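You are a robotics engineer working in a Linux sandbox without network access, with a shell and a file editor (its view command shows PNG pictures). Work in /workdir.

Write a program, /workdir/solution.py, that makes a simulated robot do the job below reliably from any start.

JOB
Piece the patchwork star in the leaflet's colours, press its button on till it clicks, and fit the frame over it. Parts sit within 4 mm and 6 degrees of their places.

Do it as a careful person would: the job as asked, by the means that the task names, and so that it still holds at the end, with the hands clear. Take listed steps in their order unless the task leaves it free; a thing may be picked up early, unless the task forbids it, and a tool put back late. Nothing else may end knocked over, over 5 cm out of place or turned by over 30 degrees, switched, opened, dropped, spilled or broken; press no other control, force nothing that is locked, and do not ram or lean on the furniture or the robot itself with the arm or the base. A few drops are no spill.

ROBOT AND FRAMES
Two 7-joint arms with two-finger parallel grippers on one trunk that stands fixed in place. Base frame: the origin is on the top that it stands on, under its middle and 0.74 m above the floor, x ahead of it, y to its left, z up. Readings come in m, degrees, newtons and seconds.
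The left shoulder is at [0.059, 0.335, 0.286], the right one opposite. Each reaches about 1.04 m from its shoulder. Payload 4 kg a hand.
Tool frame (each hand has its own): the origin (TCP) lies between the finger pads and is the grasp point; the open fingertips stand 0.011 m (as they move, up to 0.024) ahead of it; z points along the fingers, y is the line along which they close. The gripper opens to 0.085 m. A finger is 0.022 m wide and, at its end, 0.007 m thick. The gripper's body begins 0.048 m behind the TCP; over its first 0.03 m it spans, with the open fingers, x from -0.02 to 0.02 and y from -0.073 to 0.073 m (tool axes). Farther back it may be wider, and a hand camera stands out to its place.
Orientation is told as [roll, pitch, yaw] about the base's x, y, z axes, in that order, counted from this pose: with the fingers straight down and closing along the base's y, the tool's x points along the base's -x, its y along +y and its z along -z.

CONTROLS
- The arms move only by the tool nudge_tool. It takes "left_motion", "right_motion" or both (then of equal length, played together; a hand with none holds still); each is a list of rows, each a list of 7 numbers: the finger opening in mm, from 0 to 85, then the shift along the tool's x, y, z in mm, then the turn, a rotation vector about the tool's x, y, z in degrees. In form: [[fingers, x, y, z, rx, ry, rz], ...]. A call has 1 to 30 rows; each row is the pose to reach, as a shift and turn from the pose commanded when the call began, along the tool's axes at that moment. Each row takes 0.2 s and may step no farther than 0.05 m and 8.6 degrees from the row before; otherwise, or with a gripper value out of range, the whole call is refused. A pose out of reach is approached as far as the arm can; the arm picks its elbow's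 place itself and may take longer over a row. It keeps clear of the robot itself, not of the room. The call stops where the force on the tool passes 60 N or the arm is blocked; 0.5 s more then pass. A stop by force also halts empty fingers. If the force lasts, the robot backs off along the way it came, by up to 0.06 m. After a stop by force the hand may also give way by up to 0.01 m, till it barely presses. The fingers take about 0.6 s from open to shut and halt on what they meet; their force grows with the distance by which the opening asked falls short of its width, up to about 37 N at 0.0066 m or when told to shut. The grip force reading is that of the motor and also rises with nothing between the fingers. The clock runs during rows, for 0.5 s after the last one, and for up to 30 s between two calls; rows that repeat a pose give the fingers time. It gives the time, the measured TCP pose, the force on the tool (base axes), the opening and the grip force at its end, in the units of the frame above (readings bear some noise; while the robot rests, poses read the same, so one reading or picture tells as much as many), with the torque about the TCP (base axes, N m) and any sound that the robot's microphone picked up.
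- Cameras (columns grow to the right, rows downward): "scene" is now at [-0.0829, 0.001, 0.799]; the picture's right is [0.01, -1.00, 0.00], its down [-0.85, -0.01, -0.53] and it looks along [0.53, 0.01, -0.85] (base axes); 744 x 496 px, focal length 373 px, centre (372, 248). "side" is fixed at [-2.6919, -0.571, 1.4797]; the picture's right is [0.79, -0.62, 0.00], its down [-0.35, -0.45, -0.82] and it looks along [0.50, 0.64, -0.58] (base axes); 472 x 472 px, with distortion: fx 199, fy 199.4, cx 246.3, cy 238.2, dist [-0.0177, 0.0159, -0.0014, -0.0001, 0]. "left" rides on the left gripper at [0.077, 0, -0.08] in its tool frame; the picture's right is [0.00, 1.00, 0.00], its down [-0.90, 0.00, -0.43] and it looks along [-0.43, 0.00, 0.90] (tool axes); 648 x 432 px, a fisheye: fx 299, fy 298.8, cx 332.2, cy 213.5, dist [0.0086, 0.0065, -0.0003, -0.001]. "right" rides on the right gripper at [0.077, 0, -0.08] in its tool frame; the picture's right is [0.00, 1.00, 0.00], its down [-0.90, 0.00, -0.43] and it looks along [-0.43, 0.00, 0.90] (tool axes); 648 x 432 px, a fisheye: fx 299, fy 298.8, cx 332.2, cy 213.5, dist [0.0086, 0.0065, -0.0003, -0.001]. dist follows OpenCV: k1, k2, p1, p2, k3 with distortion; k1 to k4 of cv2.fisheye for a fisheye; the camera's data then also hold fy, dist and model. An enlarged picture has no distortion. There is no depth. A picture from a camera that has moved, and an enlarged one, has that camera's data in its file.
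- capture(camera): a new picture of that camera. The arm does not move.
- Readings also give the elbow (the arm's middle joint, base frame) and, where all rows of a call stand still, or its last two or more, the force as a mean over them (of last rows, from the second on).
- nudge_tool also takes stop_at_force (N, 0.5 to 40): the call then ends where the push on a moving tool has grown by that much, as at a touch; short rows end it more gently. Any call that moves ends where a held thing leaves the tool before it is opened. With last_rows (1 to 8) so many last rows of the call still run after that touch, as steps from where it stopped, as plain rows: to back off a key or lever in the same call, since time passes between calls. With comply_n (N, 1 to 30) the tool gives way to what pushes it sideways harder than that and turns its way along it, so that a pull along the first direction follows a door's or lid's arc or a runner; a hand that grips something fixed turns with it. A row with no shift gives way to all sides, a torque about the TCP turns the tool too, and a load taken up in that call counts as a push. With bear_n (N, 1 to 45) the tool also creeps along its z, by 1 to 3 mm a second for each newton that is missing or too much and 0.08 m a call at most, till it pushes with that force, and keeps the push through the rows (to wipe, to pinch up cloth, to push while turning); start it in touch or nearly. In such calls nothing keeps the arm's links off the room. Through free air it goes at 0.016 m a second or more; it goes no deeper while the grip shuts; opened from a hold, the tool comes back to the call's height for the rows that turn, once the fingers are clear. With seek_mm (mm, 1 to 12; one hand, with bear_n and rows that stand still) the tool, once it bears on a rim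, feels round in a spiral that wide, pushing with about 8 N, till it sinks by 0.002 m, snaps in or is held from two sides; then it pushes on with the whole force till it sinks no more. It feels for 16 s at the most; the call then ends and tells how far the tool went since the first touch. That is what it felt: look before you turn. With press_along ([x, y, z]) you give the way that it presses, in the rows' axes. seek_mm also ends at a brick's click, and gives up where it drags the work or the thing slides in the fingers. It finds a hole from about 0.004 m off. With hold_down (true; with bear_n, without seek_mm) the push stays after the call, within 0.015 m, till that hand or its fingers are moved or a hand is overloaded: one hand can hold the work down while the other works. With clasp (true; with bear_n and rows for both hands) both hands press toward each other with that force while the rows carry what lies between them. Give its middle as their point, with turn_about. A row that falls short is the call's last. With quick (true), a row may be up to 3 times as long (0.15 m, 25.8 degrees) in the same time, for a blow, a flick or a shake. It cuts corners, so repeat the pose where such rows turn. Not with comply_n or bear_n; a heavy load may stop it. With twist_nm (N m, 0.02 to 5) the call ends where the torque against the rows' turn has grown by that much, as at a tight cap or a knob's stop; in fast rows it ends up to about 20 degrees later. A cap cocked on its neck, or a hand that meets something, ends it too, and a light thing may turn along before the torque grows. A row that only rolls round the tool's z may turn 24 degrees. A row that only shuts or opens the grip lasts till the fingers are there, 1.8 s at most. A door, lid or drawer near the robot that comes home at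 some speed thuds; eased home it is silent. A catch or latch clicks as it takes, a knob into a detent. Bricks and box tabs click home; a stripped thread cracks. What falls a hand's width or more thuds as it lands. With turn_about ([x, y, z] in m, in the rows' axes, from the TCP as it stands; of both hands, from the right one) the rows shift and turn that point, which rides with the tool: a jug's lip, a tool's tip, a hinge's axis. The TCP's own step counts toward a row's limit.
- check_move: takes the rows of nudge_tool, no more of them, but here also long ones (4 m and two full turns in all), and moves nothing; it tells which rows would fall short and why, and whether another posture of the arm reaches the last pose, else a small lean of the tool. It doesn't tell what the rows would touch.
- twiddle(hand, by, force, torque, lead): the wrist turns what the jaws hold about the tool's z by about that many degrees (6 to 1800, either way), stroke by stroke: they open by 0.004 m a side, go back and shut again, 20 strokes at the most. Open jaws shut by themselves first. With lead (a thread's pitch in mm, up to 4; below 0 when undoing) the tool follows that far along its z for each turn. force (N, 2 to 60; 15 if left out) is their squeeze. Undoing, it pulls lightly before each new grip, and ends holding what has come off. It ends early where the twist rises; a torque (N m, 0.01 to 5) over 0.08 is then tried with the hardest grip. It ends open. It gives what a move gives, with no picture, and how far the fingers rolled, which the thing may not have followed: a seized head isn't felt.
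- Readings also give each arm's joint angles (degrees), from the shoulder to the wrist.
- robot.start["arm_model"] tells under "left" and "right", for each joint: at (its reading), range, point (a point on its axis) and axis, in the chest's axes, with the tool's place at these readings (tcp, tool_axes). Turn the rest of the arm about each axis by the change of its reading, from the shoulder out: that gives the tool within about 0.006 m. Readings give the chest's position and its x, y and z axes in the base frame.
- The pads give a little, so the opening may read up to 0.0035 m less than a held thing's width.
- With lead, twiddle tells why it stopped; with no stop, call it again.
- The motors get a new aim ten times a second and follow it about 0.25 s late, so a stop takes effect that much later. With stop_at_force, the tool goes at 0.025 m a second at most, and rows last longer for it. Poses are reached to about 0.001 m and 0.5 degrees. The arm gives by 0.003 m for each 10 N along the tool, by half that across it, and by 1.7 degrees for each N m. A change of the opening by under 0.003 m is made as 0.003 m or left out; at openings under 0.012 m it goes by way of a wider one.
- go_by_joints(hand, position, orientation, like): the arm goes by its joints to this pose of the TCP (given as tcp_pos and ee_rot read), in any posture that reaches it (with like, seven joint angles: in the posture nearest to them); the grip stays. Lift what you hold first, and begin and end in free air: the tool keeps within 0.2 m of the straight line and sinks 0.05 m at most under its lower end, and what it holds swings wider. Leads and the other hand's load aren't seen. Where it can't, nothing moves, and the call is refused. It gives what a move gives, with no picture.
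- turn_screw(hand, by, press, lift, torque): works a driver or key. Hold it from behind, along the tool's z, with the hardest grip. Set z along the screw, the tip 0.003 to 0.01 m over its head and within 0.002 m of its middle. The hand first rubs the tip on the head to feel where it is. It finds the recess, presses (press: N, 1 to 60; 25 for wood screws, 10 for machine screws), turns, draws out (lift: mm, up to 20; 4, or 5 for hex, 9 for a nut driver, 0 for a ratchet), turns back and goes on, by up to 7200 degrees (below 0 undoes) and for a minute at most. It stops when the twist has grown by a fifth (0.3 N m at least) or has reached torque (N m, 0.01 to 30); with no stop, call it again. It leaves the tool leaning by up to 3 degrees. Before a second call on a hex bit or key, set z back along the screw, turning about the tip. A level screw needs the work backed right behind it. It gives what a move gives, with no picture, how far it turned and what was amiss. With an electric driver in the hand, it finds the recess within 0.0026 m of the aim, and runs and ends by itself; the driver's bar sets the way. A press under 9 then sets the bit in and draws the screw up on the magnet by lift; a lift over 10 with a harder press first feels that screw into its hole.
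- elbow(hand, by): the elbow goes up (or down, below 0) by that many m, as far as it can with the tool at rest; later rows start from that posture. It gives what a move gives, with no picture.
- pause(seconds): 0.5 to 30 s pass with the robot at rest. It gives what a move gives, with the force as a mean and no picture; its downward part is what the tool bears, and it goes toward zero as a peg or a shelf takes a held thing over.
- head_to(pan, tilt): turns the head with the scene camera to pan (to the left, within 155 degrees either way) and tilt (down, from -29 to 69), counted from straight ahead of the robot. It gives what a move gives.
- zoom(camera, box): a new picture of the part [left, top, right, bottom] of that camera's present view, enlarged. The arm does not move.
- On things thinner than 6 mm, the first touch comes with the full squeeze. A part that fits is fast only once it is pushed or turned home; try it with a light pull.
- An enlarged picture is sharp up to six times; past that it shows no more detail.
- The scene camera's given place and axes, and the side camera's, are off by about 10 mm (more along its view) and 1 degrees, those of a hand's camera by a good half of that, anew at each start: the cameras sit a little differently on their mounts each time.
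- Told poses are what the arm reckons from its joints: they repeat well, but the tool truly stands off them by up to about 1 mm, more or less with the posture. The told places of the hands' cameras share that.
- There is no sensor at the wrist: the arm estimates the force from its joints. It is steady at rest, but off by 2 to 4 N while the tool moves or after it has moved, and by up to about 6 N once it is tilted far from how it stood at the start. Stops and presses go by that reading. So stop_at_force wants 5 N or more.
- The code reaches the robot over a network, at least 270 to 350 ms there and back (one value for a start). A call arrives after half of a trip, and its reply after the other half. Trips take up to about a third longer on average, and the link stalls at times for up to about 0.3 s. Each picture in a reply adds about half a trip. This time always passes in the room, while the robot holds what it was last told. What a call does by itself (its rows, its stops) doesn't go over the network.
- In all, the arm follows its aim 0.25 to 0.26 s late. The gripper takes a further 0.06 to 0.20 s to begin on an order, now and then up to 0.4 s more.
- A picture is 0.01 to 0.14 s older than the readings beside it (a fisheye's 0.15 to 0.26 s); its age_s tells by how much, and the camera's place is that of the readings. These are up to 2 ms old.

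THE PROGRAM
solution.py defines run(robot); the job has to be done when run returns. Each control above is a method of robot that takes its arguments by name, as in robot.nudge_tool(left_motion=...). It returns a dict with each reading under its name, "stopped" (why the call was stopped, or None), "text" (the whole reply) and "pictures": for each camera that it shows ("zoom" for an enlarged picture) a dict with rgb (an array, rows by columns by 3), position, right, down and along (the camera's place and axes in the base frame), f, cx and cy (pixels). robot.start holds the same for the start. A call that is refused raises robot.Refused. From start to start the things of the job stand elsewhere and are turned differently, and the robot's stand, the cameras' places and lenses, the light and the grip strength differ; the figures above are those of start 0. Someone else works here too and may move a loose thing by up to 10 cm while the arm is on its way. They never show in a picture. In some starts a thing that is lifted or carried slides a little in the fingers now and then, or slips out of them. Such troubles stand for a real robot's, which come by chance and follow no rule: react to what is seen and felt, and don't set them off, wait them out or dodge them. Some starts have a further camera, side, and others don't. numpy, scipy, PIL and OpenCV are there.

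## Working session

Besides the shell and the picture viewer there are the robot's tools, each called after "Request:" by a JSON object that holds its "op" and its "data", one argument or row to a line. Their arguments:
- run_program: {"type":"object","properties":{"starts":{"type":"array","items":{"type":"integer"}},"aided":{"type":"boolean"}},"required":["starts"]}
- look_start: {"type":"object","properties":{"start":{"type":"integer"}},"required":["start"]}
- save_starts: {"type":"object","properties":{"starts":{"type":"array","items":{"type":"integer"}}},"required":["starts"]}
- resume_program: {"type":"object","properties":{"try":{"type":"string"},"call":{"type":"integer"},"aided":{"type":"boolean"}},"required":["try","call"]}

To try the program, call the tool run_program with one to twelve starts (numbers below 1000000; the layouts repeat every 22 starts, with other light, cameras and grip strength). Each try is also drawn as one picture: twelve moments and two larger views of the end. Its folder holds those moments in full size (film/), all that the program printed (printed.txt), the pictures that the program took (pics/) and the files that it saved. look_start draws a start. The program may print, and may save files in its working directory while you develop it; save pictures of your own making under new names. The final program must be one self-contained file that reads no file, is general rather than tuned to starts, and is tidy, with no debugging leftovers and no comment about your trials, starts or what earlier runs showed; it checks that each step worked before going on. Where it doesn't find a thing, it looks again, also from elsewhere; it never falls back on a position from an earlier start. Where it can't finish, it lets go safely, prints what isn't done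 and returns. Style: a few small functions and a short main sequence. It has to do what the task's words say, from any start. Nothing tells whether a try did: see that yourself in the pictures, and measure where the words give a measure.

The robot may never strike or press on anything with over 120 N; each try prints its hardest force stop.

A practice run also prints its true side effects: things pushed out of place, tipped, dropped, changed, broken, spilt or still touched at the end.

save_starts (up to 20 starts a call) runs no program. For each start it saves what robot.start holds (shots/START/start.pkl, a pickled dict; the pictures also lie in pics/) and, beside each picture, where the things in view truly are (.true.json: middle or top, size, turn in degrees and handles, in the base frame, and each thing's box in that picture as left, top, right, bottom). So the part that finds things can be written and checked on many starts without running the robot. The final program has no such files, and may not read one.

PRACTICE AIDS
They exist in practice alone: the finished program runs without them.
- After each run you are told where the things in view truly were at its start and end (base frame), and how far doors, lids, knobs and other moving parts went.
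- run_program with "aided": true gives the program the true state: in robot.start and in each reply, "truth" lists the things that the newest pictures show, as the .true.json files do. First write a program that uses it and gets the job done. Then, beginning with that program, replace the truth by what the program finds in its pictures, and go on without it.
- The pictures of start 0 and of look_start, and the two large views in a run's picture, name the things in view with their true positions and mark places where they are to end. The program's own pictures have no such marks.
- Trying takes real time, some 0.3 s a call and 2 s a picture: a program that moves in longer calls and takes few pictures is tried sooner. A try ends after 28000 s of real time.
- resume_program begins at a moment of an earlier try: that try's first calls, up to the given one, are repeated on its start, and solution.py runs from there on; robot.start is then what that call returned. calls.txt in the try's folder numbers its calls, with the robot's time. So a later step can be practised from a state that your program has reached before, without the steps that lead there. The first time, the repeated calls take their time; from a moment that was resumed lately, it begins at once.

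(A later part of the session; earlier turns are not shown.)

```bash
cd /workdir && cat src/a_models.py src/b_vision.py
```

```text
"""Pieces the patchwork star, presses its button on and fits the frame.

Lengths are in mm, angles in degrees, poses are 4 x 4 matrices in the base frame. Each part is found by its colour
and outline, and then measured by fitting the edges of its model to a picture from the hand that works on it.
"""
from contextlib import suppress
from dataclasses import dataclass
from functools import cached_property
from itertools import product

import cv2
import numpy as np
from numpy.linalg import inv, norm
from scipy.ndimage import gaussian_filter
from scipy.spatial import ConvexHull
from scipy.spatial.transform import Rotation
from scipy.stats.qmc import Halton


# ---------------------------------------------------------------- geometry

def pose(x=0.0, y=0.0, z=0.0, rx=0.0, ry=0.0, rz=0.0):
    """The pose with this shift and this rotation vector."""
    return pose_of([x, y, z], Rotation.from_rotvec([rx, ry, rz], degrees=True).as_matrix())


def pose_of(position, axes):
    matrix = np.eye(4)
    matrix[:3, :3], matrix[:3, 3] = axes, position
    return matrix


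def apply(matrix, points):
    return np.asarray(points, float) @ matrix[:3, :3].T + matrix[:3, 3]


def turn_of(matrix):
    return Rotation.from_matrix(matrix[:3, :3]).as_rotvec(degrees=True)


def tilt_of(matrix):
    return np.degrees(np.arccos(np.clip(matrix[2, 2], -1, 1)))


def heading(vector):
    return np.degrees(np.arctan2(vector[1], vector[0]))


def direction(angle):
    return np.array([np.cos(np.radians(angle)), np.sin(np.radians(angle))])


def raised(matrix, height):
    return pose(z=height) @ matrix


def higher(first, second):
    return first if first[2, 3] > second[2, 3] else second


def apart(first, second):
    """The level distance between two poses."""
    return norm(first[:2, 3] - second[:2, 3])


def corners(sides, inset=0.0):
    """The corners of a convex outline whose sides are given as (direction of the normal, distance)."""
    normals = np.array([direction(angle) for angle, _ in sides])
    offsets = np.array([distance - inset for _, distance in sides])
    return np.array([np.linalg.solve(normals[[i - 1, i]], offsets[[i - 1, i]]) for i in range(len(sides))])


def regular(count, distance):
    return [(360 * i / count, distance) for i in range(count)]


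# ---------------------------------------------------------------- models

class Shape:
    """A rigid model: short edges to look for in pictures, and convex solids for sight lines and clearance."""

    def __init__(self, name, sides=(), height=0.0, symmetry=360, stride=10.0, hem=-np.inf):
        self.name, self.sides, self.height, self.symmetry, self.stride = name, sides, height, symmetry, stride
        self.hem = hem  # below this height it is bare wood
        self.radius = norm(corners(sides), axis=1).max() if sides else 0.0
        self.ends, self.faces, self.creases, self.solids = [], [], [], []

    def add_edge(self, start, end, faces, crease=False):
        """An edge shows where it is the outline; a crease also where both of its faces are in view."""
        count = int(round(norm(np.subtract(end, start)) / self.stride + 0.25))
        cuts = np.linspace(start, end, count + 1)
        self.ends += list(zip(cuts, cuts[1:]))
        self.faces += [faces] * count
        self.creases += [crease] * count

    def add_solid(self, points):
        self.solids.append(np.unique(ConvexHull(points).equations.round(5), axis=0))

    def loft(self, profile, creases=(), sides=None, hollow=False):
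        """Adds a body, or a ring of bars, with this profile of (inset, height) all round the outline."""
        sides = sides or self.sides
        rings = np.array([np.c_[corners(sides, inset), np.full(len(sides), z)] for inset, z in profile])
        steps = np.diff(profile + profile[:1], axis=0)
        steps = [steps[-1], *steps] if hollow else [(-1, 0), *steps[:-1], (1, 0)]
        for i, (angle, _) in enumerate(sides):
            following = (i + 1) % len(sides)
            normals = [[*direction(angle) * up, inward] for inward, up in steps]
            for k, ring in enumerate(rings):
                self.add_edge(ring[i], ring[following], normals[k:k + 2], k in creases)
            if hollow:
                self.add_solid(rings[:, [i, following]].reshape(-1, 3))
            else:
                self.add_edge(rings[1, i], rings[-2, i], [[*direction(a), 0] for a in (sides[i - 1][0], angle)])
        if not hollow:
            self.add_solid(rings.reshape(-1, 3))
        return self

    def join(self, things):
        for thing in things:
            self.ends += list(apply(thing.pose, thing.shape.ends))
            self.faces += list(thing.shape.faces @ thing.pose[:3, :3].T)
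            self.creases += thing.shape.creases
            self.solids += [solid @ inv(thing.pose) for solid in thing.shape.solids]
        return self

    def distance(self, points):
        """How far each point lies outside."""
        return np.min([(points @ solid[:, :3].T + solid[:, 3]).max(1) for solid in self.solids], axis=0)

    @cached_property
    def skin(self):
        """Points spread over the surface, and their normals."""
        box = np.array([2 * self.radius, 2 * self.radius, self.height]) + 2
        points = (Halton(3, scramble=False).random(30000) - 0.5) * box + [0, 0, self.height / 2]
        points = points[np.abs(self.distance(points)) < 1][:400]
        normals = np.array([self.distance(points + step) - self.distance(points) for step in np.eye(3) / 1e3]).T * 1e3
        return points - normals * self.distance(points)[:, None], normals


@dataclass(eq=False)
class Thing:
    shape: Shape
    pose: np.ndarray
    colour: str = ""

    def __str__(self):
        return f"{self.colour} {self.shape.name}"

    def at(self, where):
        return Thing(self.shape, where, self.colour)

    def flipped(self):
        return self.at(self.pose @ pose(z=self.shape.height, rx=180))

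    @property
    def middle(self):
        return apply(self.pose, [0, 0, self.shape.height / 2])

    def outline(self, height=0.0, inset=0.0):
        """Points all round the thing at this height."""
        ring = corners(self.shape.sides, inset)
        ring = np.linspace(ring, np.roll(ring, 1, axis=0), 4, endpoint=False).reshape(-1, 2)
        return apply(self.pose, np.c_[ring, np.full(len(ring), height)])

    def surface(self):
        return apply(self.pose, self.shape.skin[0])

    def distance(self, points):
        return self.shape.distance(apply(inv(self.pose), points))

    def colours(self, points):
        """The name of its colour at each of these points."""
        _, y, z = apply(inv(self.pose), points).T
        return np.select([z < self.shape.hem, (y < -104) & (self.shape is TRAY)], ["bare", "plate"], self.colour)

    def alike(self):
        """The poses in which the thing would look the same."""
        return [self.pose @ pose(rz=turn) for turn in range(0, 360, max(self.shape.symmetry, 45))]

    def misfit(self, place):
        """How far its farthest corner lies off the place."""
        return min(norm(self.outline() - self.at(goal).outline(), axis=1).max() for goal in place.alike())

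    def meets(self, eye, points, margin=0.0):
        """At what share of its way to each point a line from the eye meets the thing, grown by the margin."""
        points, eye = apply(inv(self.pose), points), apply(inv(self.pose), eye)
        share = np.full(len(points), np.inf)
        for solid in self.shape.solids:
            rate = (points - eye) @ solid[:, :3].T + 1e-9
            crossing = (margin - solid[:, 3] - solid[:, :3] @ eye) / rate
            enters, leaves = np.where(rate < 0, crossing, 0).max(1), np.where(rate > 0, crossing, np.inf).min(1)
            share = np.where(enters < np.minimum(leaves, share), enters, share)
        return share


def patch(name, sides, symmetry):
    return Shape(name, sides, 20, symmetry, hem=12.5).loft([(1.5, 0), (0, 2.8), (0, 12.5), (0.05, 18), (1.8, 20)], [2])


SQUARE = patch("square", regular(4, 24.6), 90)
TRIANGLE = patch("triangle", [(0, 17.05), (90, 31.35), (135, 12.16), (225, 12.16), (270, 31.35)], 360)
DIAMOND = patch("diamond", [(0, 42), (67.5, 17.28), (112.5, 17.28), (180, 42), (247.5, 17.28), (292.5, 17.28)], 180)
BUTTON = Shape("button", regular(24, 11.93), 13.5, 15, 3).loft([(1.3, 0), (0, 1.3), (0, 9.8), (7, 13.2)], [2])
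for bore in zip(corners(regular(6, 3)), np.roll(corners(regular(6, 3)), 1, axis=0)):
    BUTTON.add_edge(*np.c_[bore, [0, 0]], [[0, 0, -1]] * 2, crease=True)
FRAME = Shape("frame", regular(4, 110), 31.2, 90, 16)
FRAME.loft([(0, 0), (0, 20.2), (14.3, 20.2), (14.3, 0)], hollow=True)
FRAME.loft([(0, 20.2), (0, 28.2), (3, 31.2), (26.15, 31.2), (27.65, 29.2), (27.65, 20.2)], [1, 2, 3, 4], hollow=True)
TRAY = Shape("tray", [(0, 110.85), (90, 110.85), (180, 110.85), (270, 132.8)], 0, 360, 16)
TRAY.loft([(1, -12), (0, -11), (0, -1), (1, 0)])
TRAY.loft([(0, 0), (0, 14.2), (7.7, 14.2), (8.9, 11.7), (8.9, 0)], [1, 2, 3], regular(4, 94.8), hollow=True)
TRAY.loft([(0, 0), (0, 1), (0, 25), (1.2, 27)], sides=regular(12, 2.95))
MAT = Shape("mat", [(0, 436), (90, 176), (180, 436), (270, 176)], 0, 180, 30).loft([(0, -2), (0, -1), (0, 0)])
TRAY_FLOOR = 12.0  # above the mat
PIN_TOP = 27.0  # above the tray's floor
TOLERANCE = 3.5  # how far a corner of a laid patch may lie off its place
FABRICS = {"cream": SQUARE, "pink": TRIANGLE, "red": DIAMOND, "blue": DIAMOND, "orange": DIAMOND, "green": DIAMOND}
PARTS = {**FABRICS, "brass": BUTTON, "brown": FRAME}
# The patches' places in the tray's frame, which has its origin at the foot of the pin and the name plate toward -y.
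PLACES = {SQUARE: [pose(rz=turn) @ pose(60.3, 60.3) for turn in range(0, 360, 90)],
          TRIANGLE: [pose(rz=turn) @ pose(67.75) for turn in range(0, 360, 90)],
          DIAMOND: [pose(rz=22.5 + turn) @ pose(46.2) for turn in range(0, 360, 45)]}


def fingertip(gap):
    """How far the fingertips stand ahead of the TCP: their links swing them forward as they close."""
    return np.sqrt(57.5 ** 2 - (gap / 2 - 5.5) ** 2) - 33.12


def fingers(gap):
    """The two fingers in the tool frame, with the edges of their pads that the hand's camera sees."""
    shape, tip = Shape("fingers", stride=6), fingertip(gap)
    root = tip - 37.5
    for side in (1, -1):
        face, rubber, back, link = (side * (gap / 2 + depth) for depth in (0, 1.57, 6.6, 30))
        for start, end in [((11, back, root), (11, back, tip - 4)), ((11, rubber, root), (11, rubber, tip - 5)),
                           ((-11, face, root), (-11, face, tip - 6)), ((7, face, tip), (-7, face, tip)),
                           ((11, rubber, root), (11, back, root))]:
            shape.add_edge(start, end, [[1, 0, 0], [-1, 0, 0]])
        shape.add_solid(list(product((-11, 11), (face, back), (root, tip))))
        shape.add_solid([(x, y, z) for x in (-8, 8) for y, z in
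                         [(back, tip - 5), (back + 6 * side, tip - 5), (link, root - 25), (back, root - 25)]])
        shape.add_solid([(x, y, z) for x in (-13, 13) for y, z in
                         [(rubber, root), (link, root - 3), (75 * side, -65), (15 * side, -65)]])
    shape.add_solid(list(product((-25, 25), (-60, 60), (-100, -50))))
    return shape


def hand_points(gap):
    """The points of the fingers, the gripper's body and the camera that would touch something first."""
    tip, face = fingertip(gap), gap / 2
    pad = [(x, 0) for x in (-7, -2.5, 2.5, 7)] + list(product((-11, 11), (4, 15, 26, 37)))
    half = [(x, face + depth, tip - back) for x, back in pad for depth in (0, 6.6)]
    half += [(x, face + depth, tip - back) for x in (-8, -3, 3, 8) for depth, back in np.linspace((12, 6), (30, 38), 7)]
    half += [(x, y, z) for x in (-16, 16) for y, z in np.linspace((face + 30, tip - 42), (64 + gap / 9, -48), 3)]
    half += [(100, 45, -68), (100, 0, -68), (-45, 45, -160)]
    return np.r_[half, np.multiply(half, (1, -1, 1))]


# ---------------------------------------------------------------- pictures

# colour: the ranges of its hue, saturation and value
COLOURS = {"red": ((-12, 18), (0.43, 1), (0.4, 1)), "orange": ((19, 62), (0.25, 1), (0.5, 1)),
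           "green": ((75, 165), (0.17, 1), (0.35, 1)), "blue": ((190, 250), (0.2, 1), (0.33, 1)),
           "pink": ((-45, 24), (0.08, 0.47), (0.55, 1)), "cream": ((30, 100), (0, 0.42), (0.55, 1)),
           "brass": ((25, 62), (0.3, 1), (0.42, 1)), "brown": ((5, 36), (0.25, 1), (0.12, 0.9)),
           "wooden": ((18, 60), (0.25, 1), (0.25, 1)), "mat": ((-90, 270), (0, 0.3), (0.03, 0.55))}


class View:
    """An undistorted picture, the pose of the camera that took it, and the fingers that stand in it."""

    def __init__(self, picture, correction=np.eye(4)):
        axes = Rotation.from_matrix(np.c_[picture["right"], picture["down"], picture["along"]]).as_matrix()
        self.pose = pose_of(1000 * np.array(picture["position"]), axes) @ correction
        self.eye, self.rgb, self.fingers = self.pose[:3, 3], np.float32(picture["rgb"]), []
        self.focal, self.centre = picture["f"], np.array([picture["cx"], picture["cy"]]) - 0.5

    def project(self, points):
        local = apply(inv(self.pose), points)
        return local[..., :2] / np.maximum(local[..., 2:], 1e-3) * self.focal + self.centre

    def rays(self, pixels):
        local = np.c_[(pixels - self.centre) / self.focal, np.ones(len(pixels))]
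        return local @ self.pose[:3, :3].T / norm(local, axis=1, keepdims=True)

    def shows(self, pixels, border=4):
        return ((pixels > border) & (pixels < np.array(self.rgb.shape[1::-1]) - 1 - border)).all(-1)

    def sees(self, points, others):
        clear = [other.meets(self.eye, points, 0.3) > 1 for other in (*self.fingers, *others)]
        return np.all([self.shows(self.project(points)), *clear], axis=0)

    def grain(self, point):
        """The size of a pixel at this point."""
        return norm(point - self.eye) / self.focal

    def sample(self, pixels, border=cv2.BORDER_REPLICATE):
        return cv2.remap(self.rgb, np.float32(np.clip(pixels, -9, 9999)), None, cv2.INTER_LINEAR, borderMode=border)


def hsv(rgb):
    hue, saturation, value = np.moveaxis(cv2.cvtColor(np.float32(rgb) / 255, cv2.COLOR_RGB2HSV), -1, 0)
    return (hue + 90) % 360 - 90, saturation, np.minimum(value, 1)


def has_colour(rgb, colour):
    _, saturation, value = channels = hsv(rgb)
    inside = np.all([(low <= c) & (c <= high) for c, (low, high) in zip(channels, COLOURS[colour])], axis=0)
    glare = (value > 0.92) & (saturation < 0.3 if colour == "brass" else saturation < 0.1)
    return inside | glare if colour in ("pink", "cream", "brass") else inside


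def outline_score(filling, ground, shape, yaw, cell):
    """At each place, up to 1: how well the one mask fills the shape's outline and the other surrounds it."""
    half = int((shape.radius + 20) / cell)

    def filled(inset):
        outline = corners(shape.sides, inset) @ pose(rz=yaw)[:2, :2].T / cell + half
        return cv2.fillConvexPoly(np.zeros((2 * half + 1,) * 2, np.float32), np.int32(outline * 16), 1, shift=4)
< truncated lines 321-340 >
...rn mask


def shows_underside(views, part, others=()):
    """Whether what is taken for the part's top is its underside: a patch's has no pattern, the button's has a bore."""
    points, normals = part.shape.skin
    top = apply(part.pose, points[(normals[:, 2] > 0.8) & (part.shape.distance(points * [1, 1, 0.5]) < -5.5)])
    values = np.zeros((0, 3))
    for view in views:
        x, y = np.int32(view.project(top[view.sees(top, others)])).T
        values = np.r_[values, detail(view.rgb, view.grain(part.middle))[y, x]]
    if len(values) < 5 or part.shape is FRAME:
        return False
    return np.percentile(values[:, 0], 10) < -0.29 if part.shape is BUTTON else np.median(np.abs(values[:, 2])) < 0.018


def spot(view, shape, colour, middle, radius, least):
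    """Things of this shape and colour that stand about as high as the middle: (score, rough thing), best first."""
    cell = 3.0 if shape in (TRAY, FRAME) else 1.25
    steps = np.arange(-radius, radius, cell)
    x, y = np.meshgrid(middle[0] + steps, middle[1] + steps)
    above = view.sample(view.project(np.dstack([x, y, np.full_like(x, middle[2] + shape.height - 3)])),
                        cv2.BORDER_CONSTANT)
    filling = coloured(above, colour, cell)
    ground = coloured(above, "mat", cell) if shape in (TRAY, FRAME) else ~filling
    filling = ~ground if shape is FRAME else filling  # its varnish mirrors the light
    yaws = np.arange(0, shape.symmetry, 5)
    scores = np.array([outline_score(filling, ground, shape, yaw, cell) for yaw in yaws])
    best, found = scores.max(0), []
    while best.max() > least and len(found) < 12:
        i, j = np.unravel_index(best.argmax(), best.shape)
        where = pose(x[i, j], y[i, j], middle[2], rz=yaws[scores[:, i, j].argmax()])
        found.append((best[i, j], Thing(shape, where, colour)))
        best[np.hypot(x - x[i, j], y - y[i, j]) < 1.5 * min(distance for _, distance in shape.sides)] = 0
    return found


def visible_edges(view, thing, others):
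    """The ends, in the thing's own frame, of those of its edges that should show in the view."""
    ends = np.array(thing.shape.ends)
    facing = np.einsum("nfk,nk->nf", thing.shape.faces, apply(inv(thing.pose), view.eye) - ends[:, 0]) > 0
    pixels = view.project(apply(thing.pose, ends))
    drawn = (facing.sum(1) == 1) | (facing.all(1) & thing.shape.creases)
    ends = ends[drawn & view.shows(pixels).all(1) & (norm(pixels[:, 1] - pixels[:, 0], axis=1) > 1.5)]
    middles = apply(thing.pose, ends.mean(1))
    return ends[(thing.meets(view.eye, middles, -0.05) > 1) & view.sees(middles, others)]


def picture_edges(view, pixels, normals, reach, keep=6):
    """Across each stretch of pixels: the offsets of the strongest colour steps, and their weights from 0 to 1."""
    offsets = np.arange(-reach - 2, reach + 2.1, 0.5)
    along = np.linspace(pixels[:, 0], pixels[:, 1], 14, axis=1)[:, 1:-1]
    grid = along[:, :, None] + offsets[:, None] * normals[:, None, None]
    colours = view.sample(grid.reshape(-1, len(offsets), 2)).reshape(*grid.shape[:3], 3).mean(1)
    step = norm(np.sqrt(colours[:, 4:] + 10) - np.sqrt(colours[:, :-4] + 10), axis=2)
    before, here, after = step[:, :-2], step[:, 1:-1], step[:, 2:]
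    peaks = here * (here >= cv2.dilate(step, np.ones((1, 7)))[:, 1:-1])
    exact = offsets[3:-3] + 0.25 * np.clip((after - before) / np.maximum(2 * here - before - after, 1e-6), -1, 1)
    order = np.argsort(-peaks, axis=1)[:, :keep]
    strength = np.take_along_axis(peaks, order, 1) ** 2
    return np.take_along_axis(exact, order, 1), strength / (strength + 0.1 + 0.1 * strength[:, :1])


def best_shift(slopes, offsets, weights):
    """The shift, each part from -1 to 1, that lays the most model edges on picture edges; and their share."""
    def agreement(shifts, width):
        misses = np.float32(shifts @ slopes.T)[..., None] - np.float32(offsets)
        return np.float32(weights) / (1 + (misses / np.float32(width)) ** 2)

    random, rows = np.random.default_rng(0), np.arange(len(slopes))
    shifts = random.uniform(-1, 1, (2000, 6)) * random.uniform(0.2, 1, (2000, 1))
    for width in np.geomspace(max(norm(slopes, axis=1).mean() / 4, 1.0), 0.7, 7):
        scores = agreement(shifts, width).max(2).mean(1) - 0.01 * (shifts ** 2).sum(1)
        elite = shifts[np.argsort(-scores)[:40]]
        scatter = np.linalg.cholesky(inv(slopes.T @ slopes * 3 / (len(slopes) * width ** 2) + 12 * np.eye(6)))
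        shifts = np.r_[elite, np.clip(elite.repeat(20, 0) + random.normal(size=(800, 6)) @ scatter.T, -1.2, 1.2)]
    shift = elite[0]
    for _ in range(8):
        match = agreement(shift, 0.8)
        weighted = slopes.T * match.max(1) ** 2
        shift = np.linalg.solve(weighted @ slopes + np.eye(6), weighted @ offsets[rows, match.argmax(1)])
    return shift, agreement(shift, 1.2).max(1).mean()


def fit(views, thing, spread, others=(), passes=(1.0, 0.3), pivot=np.eye(4)):
    """The thing where its edges show it, and the share of the edges that were found.

    The spread tells how far to search: three shifts and three turns, of a pivot that is given in the thing's frame.
    """
    def stepped(step):
        return thing.pose @ pivot @ pose(*step) @ inv(pivot)

    def clues(view, ends):
        pixels, middles = view.project(apply(thing.pose, ends)), ends.mean(1)
        normals = (pixels[:, 1] - pixels[:, 0]) @ [[0, -1], [1, 0]]
        normals /= norm(normals, axis=1, keepdims=True)
        moved = np.array([view.project(apply(stepped(step), middles)) for step in np.diag(span / 100)])
        slopes = 100 * ((moved - view.project(apply(thing.pose, middles))) * normals).sum(2).T
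        return slopes, *picture_edges(view, pixels, normals, int(np.clip(1.2 * norm(slopes, axis=1).max(), 6, 160)))

    for span in np.outer(passes, spread):
        edges = [(view, visible_edges(view, thing, others)) for view in views]
        if sum(len(ends) for _, ends in edges) < 8:
            return thing, 0.0
        shift, support = best_shift(*map(np.vstack, zip(*(clues(view, ends) for view, ends in edges if len(ends)))))
        thing = thing.at(stepped(shift * span))
    return thing, support


def best_fit(views, guesses, spread, others=(), **options):
    return max((fit(views, guess, spread, others, **options) for guess in guesses), key=lambda found: found[1])


class Scene:
    """A coarse copy of a view, with the depth and the colour's name that the known things give each pixel."""
    STEP = 3

    def __init__(self, view, known, point):
        self.view, self.cell = view, self.STEP * view.grain(point)
        self.rgb = cv2.GaussianBlur(view.rgb, (0, 0), 1 / view.grain(point))[::self.STEP, ::self.STEP]
        size, known = self.rgb.shape[:2], [*view.fingers, *known]
        rays = view.rays(self.STEP * np.argwhere(np.ones(size))[:, ::-1])
        depth, names = np.full(len(rays), np.inf), np.full(len(rays), "beyond")
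        for thing in known:
            meets = thing.meets(view.eye, view.eye + rays, 5 if thing in view.fingers else 0.5)
            front = meets < depth
            depth[front] = meets[front]
            names[front] = thing.colours(view.eye + rays[front] * meets[front, None])
        self.depth, self.names = depth.reshape(size), names.reshape(size)


class Palette:
    """How often each named colour has shown in which tint."""
    BINS = (100, 80, 14)

    def __init__(self):
        self.counts = {}

    def tints(self, rgb):
        red, green, blue = np.moveaxis(np.log(np.minimum(rgb, 255) + 10), -1, 0)
        bins = np.stack([(red - green + 1.2) / 0.03, (blue - green + 2.2) / 0.04, (green - 2.2) / 0.25])
        return np.ravel_multi_index(np.int32(bins), self.BINS, mode="clip")

    def learn(self, scene):
        for name in np.unique(scene.names):
            samples = scene.rgb[cv2.erode(np.uint8(scene.names == name), np.ones((3, 3))) > 0]
            shaded = np.multiply.outer((0.4, 0.55, 0.75, 1, 1, 1.25), samples)
            counts = np.bincount(self.tints(shaded).ravel(), minlength=np.prod(self.BINS)) * scene.cell
            self.counts[name] = self.counts.get(name, 0) + counts

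    def likelihood(self, name, rgb):
        counts = self.counts.get(name, np.zeros(self.BINS)).reshape(self.BINS)
        density = gaussian_filter(counts, (0.8, 1, 1)) + 0.2 * gaussian_filter(counts, (2.5, 3, 3))
        return np.log(density.ravel()[self.tints(rgb)] / max(counts.sum(), 1) + 3e-6)

    def confirms(self, view, thing, others=()):
        """Whether the view shows the top of this upright thing, in its colour."""
        points, grain = thing.surface()[thing.shape.skin[1][:, 2] > 0.8], view.grain(thing.middle)
        x, y = np.int32(view.project(points[view.sees(points, others)])).T
        rgb = cv2.GaussianBlur(view.rgb, (0, 0), 1 / grain)[y, x]
        own, *ground = [self.likelihood(name, rgb) for name in (thing.colour, "wooden", "mat")]
        fitting = (own > np.max(ground, axis=0)) | coloured(view.rgb, thing.colour, grain)[y, x]
        return fitting.sum() > 0.6 * len(x) and not shows_underside([view], thing, others)


class Evidence(Scene):
    """How much each pixel speaks for a part's colour, or for its bare wood, rather than for what is expected there."""

    def __init__(self, view, known, part, palette):
        super().__init__(view, known, part.middle)
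        self.shape, expected = part.shape, np.zeros(self.names.shape)
        for name in np.unique(self.names):
            expected[self.names == name] = palette.likelihood(name, self.rgb[self.names == name])
        colour, wooden, bare, cream = (palette.likelihood(name, self.rgb) for name in (part.colour, "wooden", "bare", "cream"))
        own = np.array([colour, np.max([wooden, bare, cream - 2], axis=0)])
        expected = np.maximum(expected, np.where(self.names == "beyond", own[1], -10))  # the table is wooden, too
        self.maps = np.float32(np.tanh((own - np.maximum(expected, -10)) / 2.5) - np.tanh((own.max(0) - own) / 5))
        hue = hsv(self.rgb)[0]
        tray = (self.names == "wooden") & (hue < 70)
        if tray.any():  # a patch's wood is a little yellower than the tray's
            self.maps[1, tray] = np.minimum(self.maps[1, tray] + np.clip(hue[tray] - np.median(hue[tray]) - 3, -0.4, 1), 1)
        self.maps[:, self.names == "hand"] = 0

    def lookup(self, maps, points, layers=0):
        pixels = self.view.project(points)
        shown = self.view.shows(pixels)
        x, y = np.moveaxis(np.int32(pixels * shown[..., None] / self.STEP + 0.5), -1, 0)
        return maps[layers, y, x] * (shown & (norm(points - self.view.eye, axis=-1) < self.depth[y, x] + 4))

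    def around(self, points):
        """How much is unexplained around each point."""
        blobs = cv2.morphologyEx(np.float32(self.maps.max(0) > 0.5), cv2.MORPH_OPEN, np.ones((int(5 / self.cell),) * 2))
        return self.lookup(cv2.GaussianBlur(blobs + (self.maps[0] > 0.5), (0, 0), 0.3 * self.shape.radius / self.cell)[None], points)

    def scores(self, poses):
        """How well the part would explain the view in each of the poses."""
        (points, normals), axes = self.shape.skin, poses[:, :3, :3].transpose(0, 2, 1)
        sight = self.view.eye - poses[:, :3, 3]
        facing = np.maximum(np.einsum("nij,nj->ni", axes, sight / norm(sight, axis=1, keepdims=True)) @ normals.T, 0)
        values = self.lookup(self.maps, points @ axes + poses[:, None, :3, 3], np.int32(points[:, 2] < self.shape.hem))
        return (facing * values).mean(1)


def likely_poses(evidence, shape, middle):
    """Poses near the middle, turned any way, in which a part would explain the evidence, the best first."""
    def scattered(poses, shift, turns):
        moved = poses.copy()
        moved[:, :3, 3] += random.normal(0, shift, (len(poses), 3))
        moved[:, :3, :3] = turns.as_matrix() @ poses[:, :3, :3]
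        return moved

    def scores(poses):
        return np.concatenate([sum(seen.scores(poses[i:i + 500] @ foot) for seen in evidence)
                               for i in range(0, len(poses), 500)])

    random, foot = np.random.default_rng(0), pose(z=-shape.height / 2)
    turns = Rotation.from_euler("zyz", random.uniform(0, [360, 25 if shape is FRAME else 180, 360], (6000, 3)), True)
    poses = scattered(np.array([pose(*middle)] * 6000), shape.radius / 5, turns)
    poses = poses[np.argsort(-scores(poses))[:40]]
    for step in shape.radius * np.geomspace(0.15, 0.02, 16):
        turns = Rotation.from_rotvec(random.normal(0, 1.5 * step / shape.radius, (20 * len(poses), 3)))
        trials = np.r_[poses, scattered(np.tile(poses, (20, 1, 1)), step / 2, turns)]
        poses = trials.reshape(21, -1, 4, 4)[scores(trials).reshape(21, -1).argmax(0), np.arange(len(poses))]
    return poses[np.argsort(-scores(poses))] @ foot


def star_in_panel(view, window):
    """The diamonds' colours in a drawing of the framed star, given the corners of the frame's window, or None."""
    def colours(mapping, points):
        cloud = np.array(points)[:, None] + list(product((-6, -3, 0, 3, 6), repeat=2))
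        return view.sample(cv2.perspectiveTransform(np.float32(cloud), mapping)).mean(1)

    heights = view.rays(window)[:, 2]
    window = np.roll(window, -np.argmin(heights + np.roll(heights, 1)), axis=0)  # the name plate is drawn lowest
    upright = cv2.getPerspectiveTransform(np.float32(corners(regular(4, 82))), window)
    seen = {shape: colours(upright, [place[:2, 3] for place in places])[None] for shape, places in PLACES.items()}
    gain = np.array([225, 210, 175]) / seen[SQUARE].mean((0, 1))
    names = ("red", "blue", "orange", "green")
    matches = np.array([has_colour(seen[DIAMOND] * gain, name)[0] for name in names])
    if (matches.sum(1) == 2).all() and (matches.sum(0) == 1).all() and np.ptp(seen[SQUARE] * gain, axis=1).max() < 70:
        return [names[i] for i in matches.argmax(0)]
    return None


def star_in_leaflet(view):
    """The diamonds' colours, in the order of their places, from the largest framed star in the view, or None."""
    light = cv2.morphologyEx(cv2.GaussianBlur(view.rgb.max(2), (0, 0), 1), cv2.MORPH_CLOSE, np.ones((5, 5)))
    windows = []
    for level in range(50, 170, 10):
        outlines, _ = cv2.findContours(np.uint8(light > level), cv2.RETR_LIST, cv2.CHAIN_APPROX_SIMPLE)
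        for hull in (cv2.convexHull(outline, clockwise=True) for outline in outlines if cv2.contourArea(outline) > 900):
            window = np.float32(cv2.approxPolyDP(hull, 0.03 * cv2.arcLength(hull, True), True)[:, 0])
            if len(window) == 4 and view.shows(window).all():
                windows.append(window)
    readings = [(cv2.contourArea(window), star_in_panel(view, window)) for window in windows]
    stars = [star for _, star in readings if star]
    return max(stars, key=lambda star: sum(area for area, other in readings if other == star), default=None)
```

```bash
cd /workdir && cat src/c_arm.py src/d_bench.py
```

```text
# ---------------------------------------------------------------- arms

DOWNWARD = np.diag([-1.0, 1.0, -1.0, 1.0])  # the tool's axes at zero roll, pitch and yaw
TOLD_MOUNT = pose(77, 0, -80, ry=-25.5) @ pose(rz=90)  # the hand's camera in the tool frame
SIGHT = pose(77, 0, -80, ry=-10)  # its z axis is the middle of what that camera sees clear of the fingers
OPEN = 85.0
FELL_SHORT = "the arm fell short"


class Trouble(Exception):
    """A step that did not work."""


def tool_pose(position, yaw, lean=0.0):
    """The fingers point down, leaning about their closing line, and the camera looks toward the yaw."""
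    return pose(*position, rz=yaw) @ pose(ry=lean) @ DOWNWARD


class Arm:
    """One arm with its gripper and its camera. Its aim is the commanded pose, its pose the measured one."""

    def __init__(self, robot, side):
        self.robot, self.side, self.clicked = robot, side, False
        self.read(robot.start)
        self.aim, self.opening, self.mount, self.calibrated = self.pose, OPEN, TOLD_MOUNT, False
        model, self.lens = robot.start["arm_model"][side], robot.start["pictures"][side]
        joints = 1000 * np.array([*model["point"][1::2], model["tcp"]])
        self.shoulder = joints[0] + 1000 * np.array(robot.start["chest position"])
        self.upper_arm, self.forearm, self.hand = norm(np.diff(joints, axis=0), axis=1)
        self.mirror = np.sign(self.shoulder[1])

    def read(self, reply):
        turn = Rotation.from_euler("xyz", reply[f"{self.side}_ee_rot"], degrees=True).as_matrix()
        self.pose = pose_of(1000 * np.array(reply[f"{self.side}_tcp_pos"]), turn) @ DOWNWARD
        self.gap = 1000 * reply[f"{self.side}_finger_gap"]
        self.joints = reply[f"{self.side}_joint angles"]
        self.force = np.array(reply[f"{self.side}_force"])
        self.clicked |= any(sound in str(reply.get("heard")) for sound in ("snap", "click"))
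        return reply["stopped"]

    def strain(self, tool):
        """How near to its limits the arm stands at this pose, with the elbow up: over 1 is out of reach."""
        reach = tool[:3, 3] - self.hand * tool[:3, 2] - self.shoulder
        span, longest = norm(reach), self.upper_arm + self.forearm - 18
        if not 290 < span < longest:
            return np.inf
        hinge = np.r_[direction(heading(reach) + 90), 0]
        drop = np.arccos((span ** 2 + self.forearm ** 2 - self.upper_arm ** 2) / (2 * span * self.forearm))
        forearm = (np.cos(drop) * reach + np.sin(drop) * np.cross(hinge, reach)) / span
        bend = np.degrees(np.arccos(forearm @ tool[:3, 2]))
        wrist = np.cross(forearm, tool[:3, 2])
        roll = np.degrees(np.arctan2(wrist @ tool[:3, 0], -wrist @ tool[:3, 1]))
        return max((span / longest) ** 3, abs(bend - 65) / 47, abs(roll) / 155, 1.3 - wrist @ hinge / norm(wrist),
                   abs(self.winding(tool) - 180) / 165, abs(tool[:3, 2] @ hinge) / 0.62)

    def winding(self, tool):
        """The tool's yaw from the arm's own direction, from 0 to 360; the wrist cannot roll through 0."""
        return (heading(tool[:3, 1]) - 90 - heading(tool[:3, 3] - self.shoulder)) % 360

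    def wound(self):
        """The present winding, on that side of 0 or 360 on which the wrist stands."""
        winding = self.winding(self.aim)
        return winding + 360 * round((180 - self.mirror * self.joints[6] - winding) / 360)

    def path(self, goals, stride):
        """Poses a row apart through the goals, rolling the wrist the way that its range allows."""
        here, wound, poses = self.aim, self.wound(), []
        for goal in goals:
            swing = (heading(goal[:3, 3] - self.shoulder) - heading(here[:3, 3] - self.shoulder) + 180) % 360 - 180
            roll = (heading(goal[:3, 1]) - heading(here[:3, 1]) + 180) % 360 - 180
            if abs(roll - swing) > 10:
                roll = self.winding(goal) - wound + swing
            shift, lean = goal[:3, 3] - here[:3, 3], turn_of(inv(pose(rz=roll) @ here) @ goal)
            count = int(max(norm(shift) / stride, np.hypot(roll, norm(lean)) / 7.5)) + 1
            for share in np.arange(1, count + 1) / count:
                axes = pose(rz=share * roll) @ here @ pose(0, 0, 0, *share * lean)
                poses.append(pose_of(here[:3, 3] + share * shift, axes[:3, :3]))
            here, wound = goal, wound + roll - swing
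        return poses

    def move(self, *goals, opening=None, stride=45.0, **options):
        """Goes through the goals and rests at the last; tells why it stopped early, if it did."""
        self.opening = self.opening if opening is None else float(np.clip(opening, 0, OPEN))
        poses, stopped = self.path(goals or [self.aim], stride), None
        poses += poses[-1:]
        while poses and not stopped:
            steps = inv(self.aim) @ poses[:30]
            rows = [[self.opening, *step[:3, 3].tolist(), *turn_of(step).tolist()] for step in steps]
            stopped = self.read(self.robot.nudge_tool(**{f"{self.side}_motion": rows}, **options))
            self.aim, poses = poses[len(rows) - 1], poses[len(rows):]
            miss = inv(self.aim) @ self.pose
            if norm(miss[:3, 3]) > max(5, 1 + norm(self.force)) or norm(turn_of(miss)) > 3:
                stopped = stopped or FELL_SHORT
            if stopped:
                self.aim = self.pose
        return stopped

    def go(self, *goals, **options):
        """A move through free air, which has to arrive. It also mends what a stop left unknown of the aim."""
        stopped = self.move(*goals, **options)
        if stopped == FELL_SHORT:
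            stopped = self.move(*goals[-1:], **options)
        if stopped:
            raise Trouble(stopped)
        miss = inv(self.aim) @ self.pose
        self.aim = self.aim @ pose(*0.3 * miss[:3, 3], *0.3 * turn_of(miss))

    def swing(self, tool, posture):
        """Goes by the joints to a tool pose, in about this posture."""
        angles = Rotation.from_matrix((tool @ DOWNWARD)[:3, :3]).as_euler("xyz", degrees=True)
        stopped = self.read(self.robot.go_by_joints(hand=self.side, position=(tool[:3, 3] / 1000).tolist(),
                                                    orientation=angles.tolist(), like=list(map(float, posture))))
        self.aim = self.pose
        if stopped:
            raise Trouble(stopped)

    def park(self, winding=180):
        """Takes the hand out of the way, and the arm into its usual posture with the elbow up."""
        outward = 20 * self.mirror
        beside = tool_pose([*self.shoulder[:2] + 400 * direction(outward), 370], outward + winding)
        if tilt_of(self.aim) > 100:
            self.move(raised(self.aim, max(0, 260 - self.aim[2, 3])), beside)
        with suppress(Trouble, self.robot.Refused):
            self.swing(beside, [-20, 12, 0, 81, 0, 87, self.mirror * (180 - winding)])

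    def face(self, twist, distance):
        """Points the hand across at the other one, from this far off the middle between the arms."""
        self.park(180 + twist)
        middle = pose(self.shoulder[0] + 450, 0, self.shoulder[2] + 215, rx=-90 * self.mirror)
        self.swing(middle @ tool_pose([0, 0, distance], 180 + twist), [0, 26, 0, 97, -89, 90, 35 - self.mirror * twist])

    def look(self, point, radius):
        """An enlarged picture of what lies within the radius of the point."""
        ray, field = apply(inv(self.pose @ self.mount), point), np.array([[-1, -0.8], [1, 0.6]])
        middle = np.clip(ray[:2] / ray[2], *0.7 * field)
        low, high = (np.clip(middle + side * radius / ray[2], *field) for side in (-1, 1))
        rays = np.array([low, (high[0], low[1]), (low[0], high[1]), high])
        slant = norm(rays, axis=1, keepdims=True)
        x, y = (self.lens["f"] * rays * np.arctan(slant) / slant + [self.lens["cx"], self.lens["cy"]]).T
        box = [max(0, int(edge)) for edge in (max(x[::2]), max(y[:2]), min(x[1::2]), min(y[2:]))]
        view = View(self.robot.zoom(camera=self.side, box=box)["pictures"]["zoom"], inv(TOLD_MOUNT) @ self.mount)
        self.pose = view.pose @ inv(self.mount)
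        view.fingers = [Thing(fingers(self.gap), self.pose, "hand")]
        return view

    def find_mount(self):
        """Finds how the camera truly sits on the hand, from where it sees the finger pads."""
        view = self.look(self.pose[:3, 3], self.gap / 2 + 30)
        told = view.fingers.pop()
        guesses = [told.at(told.pose @ pose(x, 0, z)) for x, z in product((-10, 0, 10), range(-18, 19, 9))]
        seen, support = best_fit([view], guesses, (12, 16, 12, 2, 2, 2), passes=(1, 0.5, 0.25, 0.25))
        if support > 0.65:
            self.mount = inv(seen.pose) @ view.pose
        return support > 0.65


# ---------------------------------------------------------------- what is where

class Bench:
    """The arms and what is known of the kit. Wanted and laid parts are in the tray's frame, a load in the tool's."""

    def __init__(self, robot):
        self.robot, self.arms, self.palette = robot, [Arm(robot, "left"), Arm(robot, "right")], Palette()
        self.arm = self.tray = self.mat = self.load = None
        self.wanted, self.laid, self.loose = [], [], []
        self.doubts = []  # where a look or a grip has come to nothing
        self.random = np.random.default_rng(0)

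    @property
    def level(self):
        """The height of the mat."""
        return self.tray.middle[2] - TRAY_FLOOR

    def other(self, arm):
        return self.arms[arm is self.arms[0]]

    def missing(self):
        return [part for part in self.wanted if part not in self.laid]

    def in_tray(self, part):
        return part.at(self.tray.pose @ part.pose)

    def in_hand(self):
        return self.load.at(self.arm.pose @ self.load.pose)

    def things(self, but=None):
        laid = [self.in_tray(part) for part in self.laid if part is not but]
        return [thing for thing in (self.tray, *laid, *self.loose) if thing is not but]

    def near(self, point, reach, but=None):
        return [thing for thing in self.things(but) if norm(thing.middle - point) < thing.shape.radius + reach]

    def clearance(self, points, but=None):
        middle = np.mean(points, axis=0)
        near = self.near(middle, norm(points - middle, axis=1).max() + 70, but)
        return min((thing.distance(points).min() for thing in near), default=np.inf)

    def doubt(self, point):
        return sum(norm(point[:2] - other[:2]) < 20 for other in self.doubts)

    def viewpoint(self, arm, point, distance, turns=(90, 270)):
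        """An easy tool pose from which the camera looks down on the point, and how awkward it is."""
        options = []
        for turn, slant in product(turns, (0, 12, -12, 24, -24, 36)):
            tool = tool_pose(point, heading(self.tray.pose[:3, 0]) + turn, slant) @ pose(z=-distance) @ inv(SIGHT)
            roll = abs(arm.winding(tool) - arm.wound())
            options.append((tool, max(arm.strain(tool), 0.85) + abs(slant) / 200 + roll / 4000))
        return min(options, key=lambda option: option[1])

    def park(self):
        for arm in self.arms:
            arm.park()

    def use(self, arm):
        """Gives the work to this arm; the other one gets out of its way."""
        if arm is not self.arm:
            if self.arm:
                self.arm.park()
            self.arm = arm
            arm.go(self.viewpoint(arm, self.tray.middle, 340, range(0, 360, 45))[0], opening=OPEN)
        if not arm.calibrated:
            calibrate(self)

    def overlook(self, point, distance):
        """Brings a camera over the point and tells its arm: the working one, unless the other reaches much better."""
        self.use(min(self.arms, key=lambda arm: self.viewpoint(arm, point, distance)[1] - 0.15 * (arm is self.arm)))
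        self.arm.go(self.viewpoint(self.arm, point, distance)[0], opening=OPEN)
        return self.arm


def spot_tray(bench):
    """Finds roughly where the tray stands, with the head's camera."""
    for pan, tilt in [(0, 55), (35, 55), (-35, 55), (0, 40)]:
        bench.robot.head_to(pan=pan, tilt=tilt)
        view = View(bench.robot.capture(camera="scene")["pictures"]["scene"])
        for _, tray in spot(view, TRAY, "wooden", (450, 0, 20), 600, 0.35):
            return tray
    raise Trouble("the tray is not to be seen")


def tray_in(bench, view):
    """The tray, from a picture that shows all of it."""
    def merit(trial):
        name_plate = view.sample(view.project(apply(trial[0].pose, [[(x, -122, 0) for x in range(-100, 101, 10)]])))
        return trial[1] - has_colour(name_plate, "mat").mean()

    for _, rough in spot(view, TRAY, "wooden", bench.tray.middle, 280, 0.35):
        guesses = [rough.at(rough.pose @ pose(y=-11, rz=turn) @ pose(y=11)) for turn in range(0, 360, 90)]
        best = max((fit([view], guess, (12, 12, 8, 0, 0, 4)) for guess in guesses), key=merit)
        if merit(best) > 0.42:
            return best[0]
    raise Trouble("the tray is not where it was")


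def calibrate(bench):
    """Finds the mount of the working hand's camera, then turns it till opposite views of the tray agree."""
    arm, sightings = bench.arm, []
    pairs = [[bench.viewpoint(arm, bench.tray.middle, 320, [turn + half]) for half in (0, 180)] for turn in range(0, 180, 15)]
    tools = [tool for tool, _ in min(pairs, key=lambda pair: pair[0][1] + pair[1][1])]
    for tool in tools:
        arm.go(tool, opening=OPEN)
        if arm.find_mount():
            break
    else:
        raise Trouble(f"the {arm.side} camera does not show its fingers")
    for tool in tools:
        arm.go(tool)
        bench.tray = tray_in(bench, arm.look(bench.tray.middle, 190))
        swings = [np.cross(axis, bench.tray.middle - arm.pose[:3, 3]) for axis in arm.pose[:3, :2].T]
        sightings.append((bench.tray.middle, np.radians(swings).T))
    (one, one_rate), (other, other_rate) = sightings
    tilt = np.linalg.solve((one_rate - other_rate)[:2], (other - one)[:2])
    if norm(tilt) > 1.5:
        raise Trouble("the views of the tray do not agree")
    arm.mount, arm.calibrated = pose(0, 0, 0, *tilt) @ arm.mount, True
    bench.tray.pose = pose(*other_rate @ tilt) @ bench.tray.pose


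def find_tray(bench):
    """Measures the tray from above. Where it was known, what is laid in it helps, as some of it may be covered."""
    if not bench.wanted:
        bench.tray = spot_tray(bench)
        return bench.use(min(bench.arms, key=lambda arm: norm(bench.tray.middle - arm.shoulder)))
    view = bench.overlook(bench.tray.middle, 340).look(bench.tray.middle, 250)
    whole = Thing(Shape("whole").join([bench.tray.at(pose()), *bench.laid]), bench.tray.pose)
    whole, support = fit([view], whole, (10, 10, 0, 0, 0, 4))
    bench.tray = bench.tray.at(whole.pose) if support > 0.42 else tray_in(bench, view)


def read_leaflet(bench):
    """The parts at their places in the tray, in the leaflet's order and colours."""
    for turn, lean in product((0, -30, 30, -75, 75, 180), (-22, -10)):
        around = bench.tray.pose @ pose(rz=turn)
        tool = around @ tool_pose([60, 20, 220], 90, lean)
        if bench.arm.strain(tool) < 1:
            bench.arm.go(tool)
            star = star_in_leaflet(bench.arm.look(apply(around, [80, 270, 50]), 200))
            if star:
                return [*(Thing(SQUARE, place, "cream") for place in PLACES[SQUARE]),
                        *(Thing(TRIANGLE, place, "pink") for place in PLACES[TRIANGLE]),
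                        *(Thing(DIAMOND, place, colour) for place, colour in zip(PLACES[DIAMOND], star)),
                        Thing(BUTTON, pose(z=DIAMOND.height), "brass"), Thing(FRAME, pose(), "brown")]
    raise Trouble("the leaflet cannot be read")


def pose_in(bench, part, views):
    """The part as these views from several sides show it lying about here, turned any way; or None."""
    def merit(trial):
        return trial[1] + 4 * np.mean([seen.scores(trial[0].pose[None]) for seen in evidence])

    known = bench.near(part.middle, part.shape.radius + 100, part)
    evidence = [Evidence(view, [bench.mat, *known], part, bench.palette) for view in views]
    grid = np.mgrid[-60:61:4, -60:61:4, 6:60:4].reshape(3, -1).T + [*part.middle[:2], bench.level]
    middle = grid[sum(np.sqrt(seen.around(grid)) for seen in evidence).argmax()]
    spread = (4, 4, 4, *[320 / part.shape.radius] * 3)
    found, support = best = max((fit(views, part.at(guess), spread, known, (1, 0.5, 0.25))
                                 for guess in likely_poses(evidence, part.shape, middle)[:12]), key=merit)
    afloat = min(found.surface()[:, 2].min() - bench.level, bench.clearance(found.surface(), part))
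    if support < 0.44 or merit(best) < max(0.65, support + 0.1) or not -9 < afloat < 5:
        return None
    if abs(found.pose[2, 2]) > 0.5:
        up, down = sorted((found, found.flipped()), key=lambda thing: tilt_of(thing.pose))
        found = down if shows_underside(views, up, known) else up
    for level in bench.level + np.cumsum([0, TRAY_FLOOR, DIAMOND.height]):
        if np.abs(found.outline()[:, 2] - level).max() < 5.5 and tilt_of(found.pose) < 15:
            return part.at(pose(*found.middle[:2], level, rz=heading(found.pose[:3, 0])))
    return found


def examine(bench, part):
    """Looks from three sides for a part that lies about here. Gives it as it lies, or None."""
    arm, views = bench.overlook(part.middle, 200 + 1.3 * part.shape.radius), []
    for tool in [pose(*arm.aim[:2, :2] @ shift) @ arm.aim for shift in ((30, 90), (30, -90), (-60, 0))]:
        arm.move(tool)
        views.append(arm.look(part.middle, part.shape.radius + 55))
    found = pose_in(bench, part, views)
    if not found:
        bench.doubts.append(part.middle)
    return found


def mat_views(bench, positions):
    """Pictures of the mat from above these positions along it, each with the point that it is aimed at."""
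    points = apply(bench.mat.pose, [(along, 0, 0) for along in positions])
    return {bench.overlook(point, 400).look(point, 250): point for point in points}


def hunt(bench, colour, views):
    """Searches for a part that does not lie flat on the mat, where the views show something unexplained."""
    views = [*views, *mat_views(bench, (-145, 145))]
    part, known = Thing(PARTS[colour], bench.tray.pose, colour), [bench.mat, *bench.things()]
    steps = np.mgrid[-500:501:5, -220:191:5, 20:41:20].reshape(3, -1).T
    grid = apply(bench.mat.pose, steps)
    signs = np.max([Evidence(view, known, part, bench.palette).around(grid) for view in views], axis=0)
    signs[MAT.distance(steps * [1, 1, 0]) > 1] *= 0.2
    for other in bench.loose:
        signs[other.distance(grid * [1, 1, 0] + [0, 0, other.middle[2]]) < 5] *= 0.4
    for point in bench.doubts:
        signs[norm((grid - point)[:, :2], axis=1) < 30] *= 0.6
    for _ in range(3):
        lead = grid[signs.argmax()]
        found = examine(bench, part.at(pose(*lead[:2], bench.tray.middle[2])))
        if found:
            return found
        signs[norm(grid - lead, axis=1) < 50] = 0
    raise Trouble(f"one {part} is not to be seen")


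def survey(bench):
    """Looks over the mat for the parts that are not yet laid."""
    bench.mat = bench.mat or Thing(MAT, bench.tray.pose @ pose(0, -35, -TRAY_FLOOR), "mat")
    needed, views, bench.loose = [part.colour for part in bench.missing()], mat_views(bench, (290, 0, -290)), []
    bench.mat = fit(list(views), bench.mat, (40, 40, 0, 0, 0, 3))[0]
    leads = [lead for view, colour in product(views, set(needed))
             for lead in spot(view, PARTS[colour], colour, views[view], 270, 0.6 if colour == "brown" else 0.8)]
    for _, part in sorted(leads, key=lambda lead: -lead[0]):
        free = bench.mat.distance([part.pose[:3, 3]])[0] < 1 and bench.clearance(part.outline(6, 5)) > 0
        if free and part.colour in needed and not bench.doubt(part.middle):
            needed.remove(part.colour)
            bench.loose.append(part)
    for view in views:
        bench.palette.learn(Scene(view, [bench.mat, *bench.things()], bench.tray.middle))
    for colour in needed:
        bench.loose.append(hunt(bench, colour, views))


def level_fit(bench, view, guesses, others):
    """The best fit, at their height, of these guesses for an upright part; None unless its edges and colour show."""
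    spread = (6, 6, 0, 0, 0, 0 if guesses[0].shape is BUTTON else 6)
    trials = sorted((fit([view], guess, spread, others) for guess in guesses), key=lambda trial: -trial[1])
    return next((part for part, support in trials if support > 0.45 and bench.palette.confirms(view, part, others)), None)


def measure(bench, part):
    """Measures a loose part from the hand that hovers over it, or from more sides if it does not lie as expected."""
    reach = part.shape.radius + 35
    view, others = bench.arm.look(part.middle, reach), bench.near(part.middle, reach + 20, part)
    rough = [guess for _, guess in spot(view, part.shape, part.colour, part.pose[:3, 3], reach, 0.3)[:1]]
    found = level_fit(bench, view, [part, *rough], others)
    if found:
        bench.palette.learn(Scene(view, [bench.mat, found, *others], found.middle))
    found = found or examine(bench, part)
    if not found:
        raise Trouble(f"the {part} is not where it should be")
    part.pose = found.pose


def measure_load(bench):
    """Measures how an upright load sits in the fingers, where it may have slid."""
    arm, part = bench.arm, bench.in_hand()
    view = arm.look(part.middle, part.shape.radius + 15)
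    pivot = inv(bench.load.pose) @ pose(z=fingertip(arm.gap) - 4)
    slid, support = fit([view], part, (8, 1.5, 5, 1, 10, 1.5), (), (1, 0.5, 0.3), pivot)
    firm, firm_support = fit([view], part, (4, 1, 0.3, 0, 0, 1), pivot=pivot)
    found = firm if firm_support > support - 0.12 else slid
    if support < 0.45 or not bench.palette.confirms(view, found):
        raise Trouble(f"the {part} sits badly in the fingers")
    bench.load.pose = inv(arm.pose) @ found.pose


def measure_tray(bench):
    """Measures the tray again from close by, as it is loose."""
    others = [*bench.near(bench.tray.middle, 130, bench.tray), *([bench.in_hand()] if bench.load else [])]
    found, support = fit([bench.arm.look(bench.tray.middle, 150)], bench.tray, (4, 4, 0, 0, 0, 2), others)
    if support < 0.4:
        raise Trouble("the tray has moved")
    bench.tray = found


def check_patches(bench):
    """Looks whether the laid patches still sit in their places; one that does not counts as loose again."""
    view = bench.overlook(bench.tray.middle, 260).look(bench.tray.middle, 140)
    bench.tray = fit([view], bench.tray, (4, 4, 0, 0, 0, 2), bench.things(bench.tray))[0]
    for place in [part for part in bench.laid if part.colour in FABRICS]:
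        there, others = bench.in_tray(place), bench.near(bench.tray.middle, 130, place)
        if view.sees(there.outline(place.shape.height + 1, 4), others).mean() > 0.75:
            found = level_fit(bench, view, [there], others)
            if not found or found.misfit(there) > TOLERANCE:
                bench.laid.remove(place)
                bench.loose.append(found or there)
```

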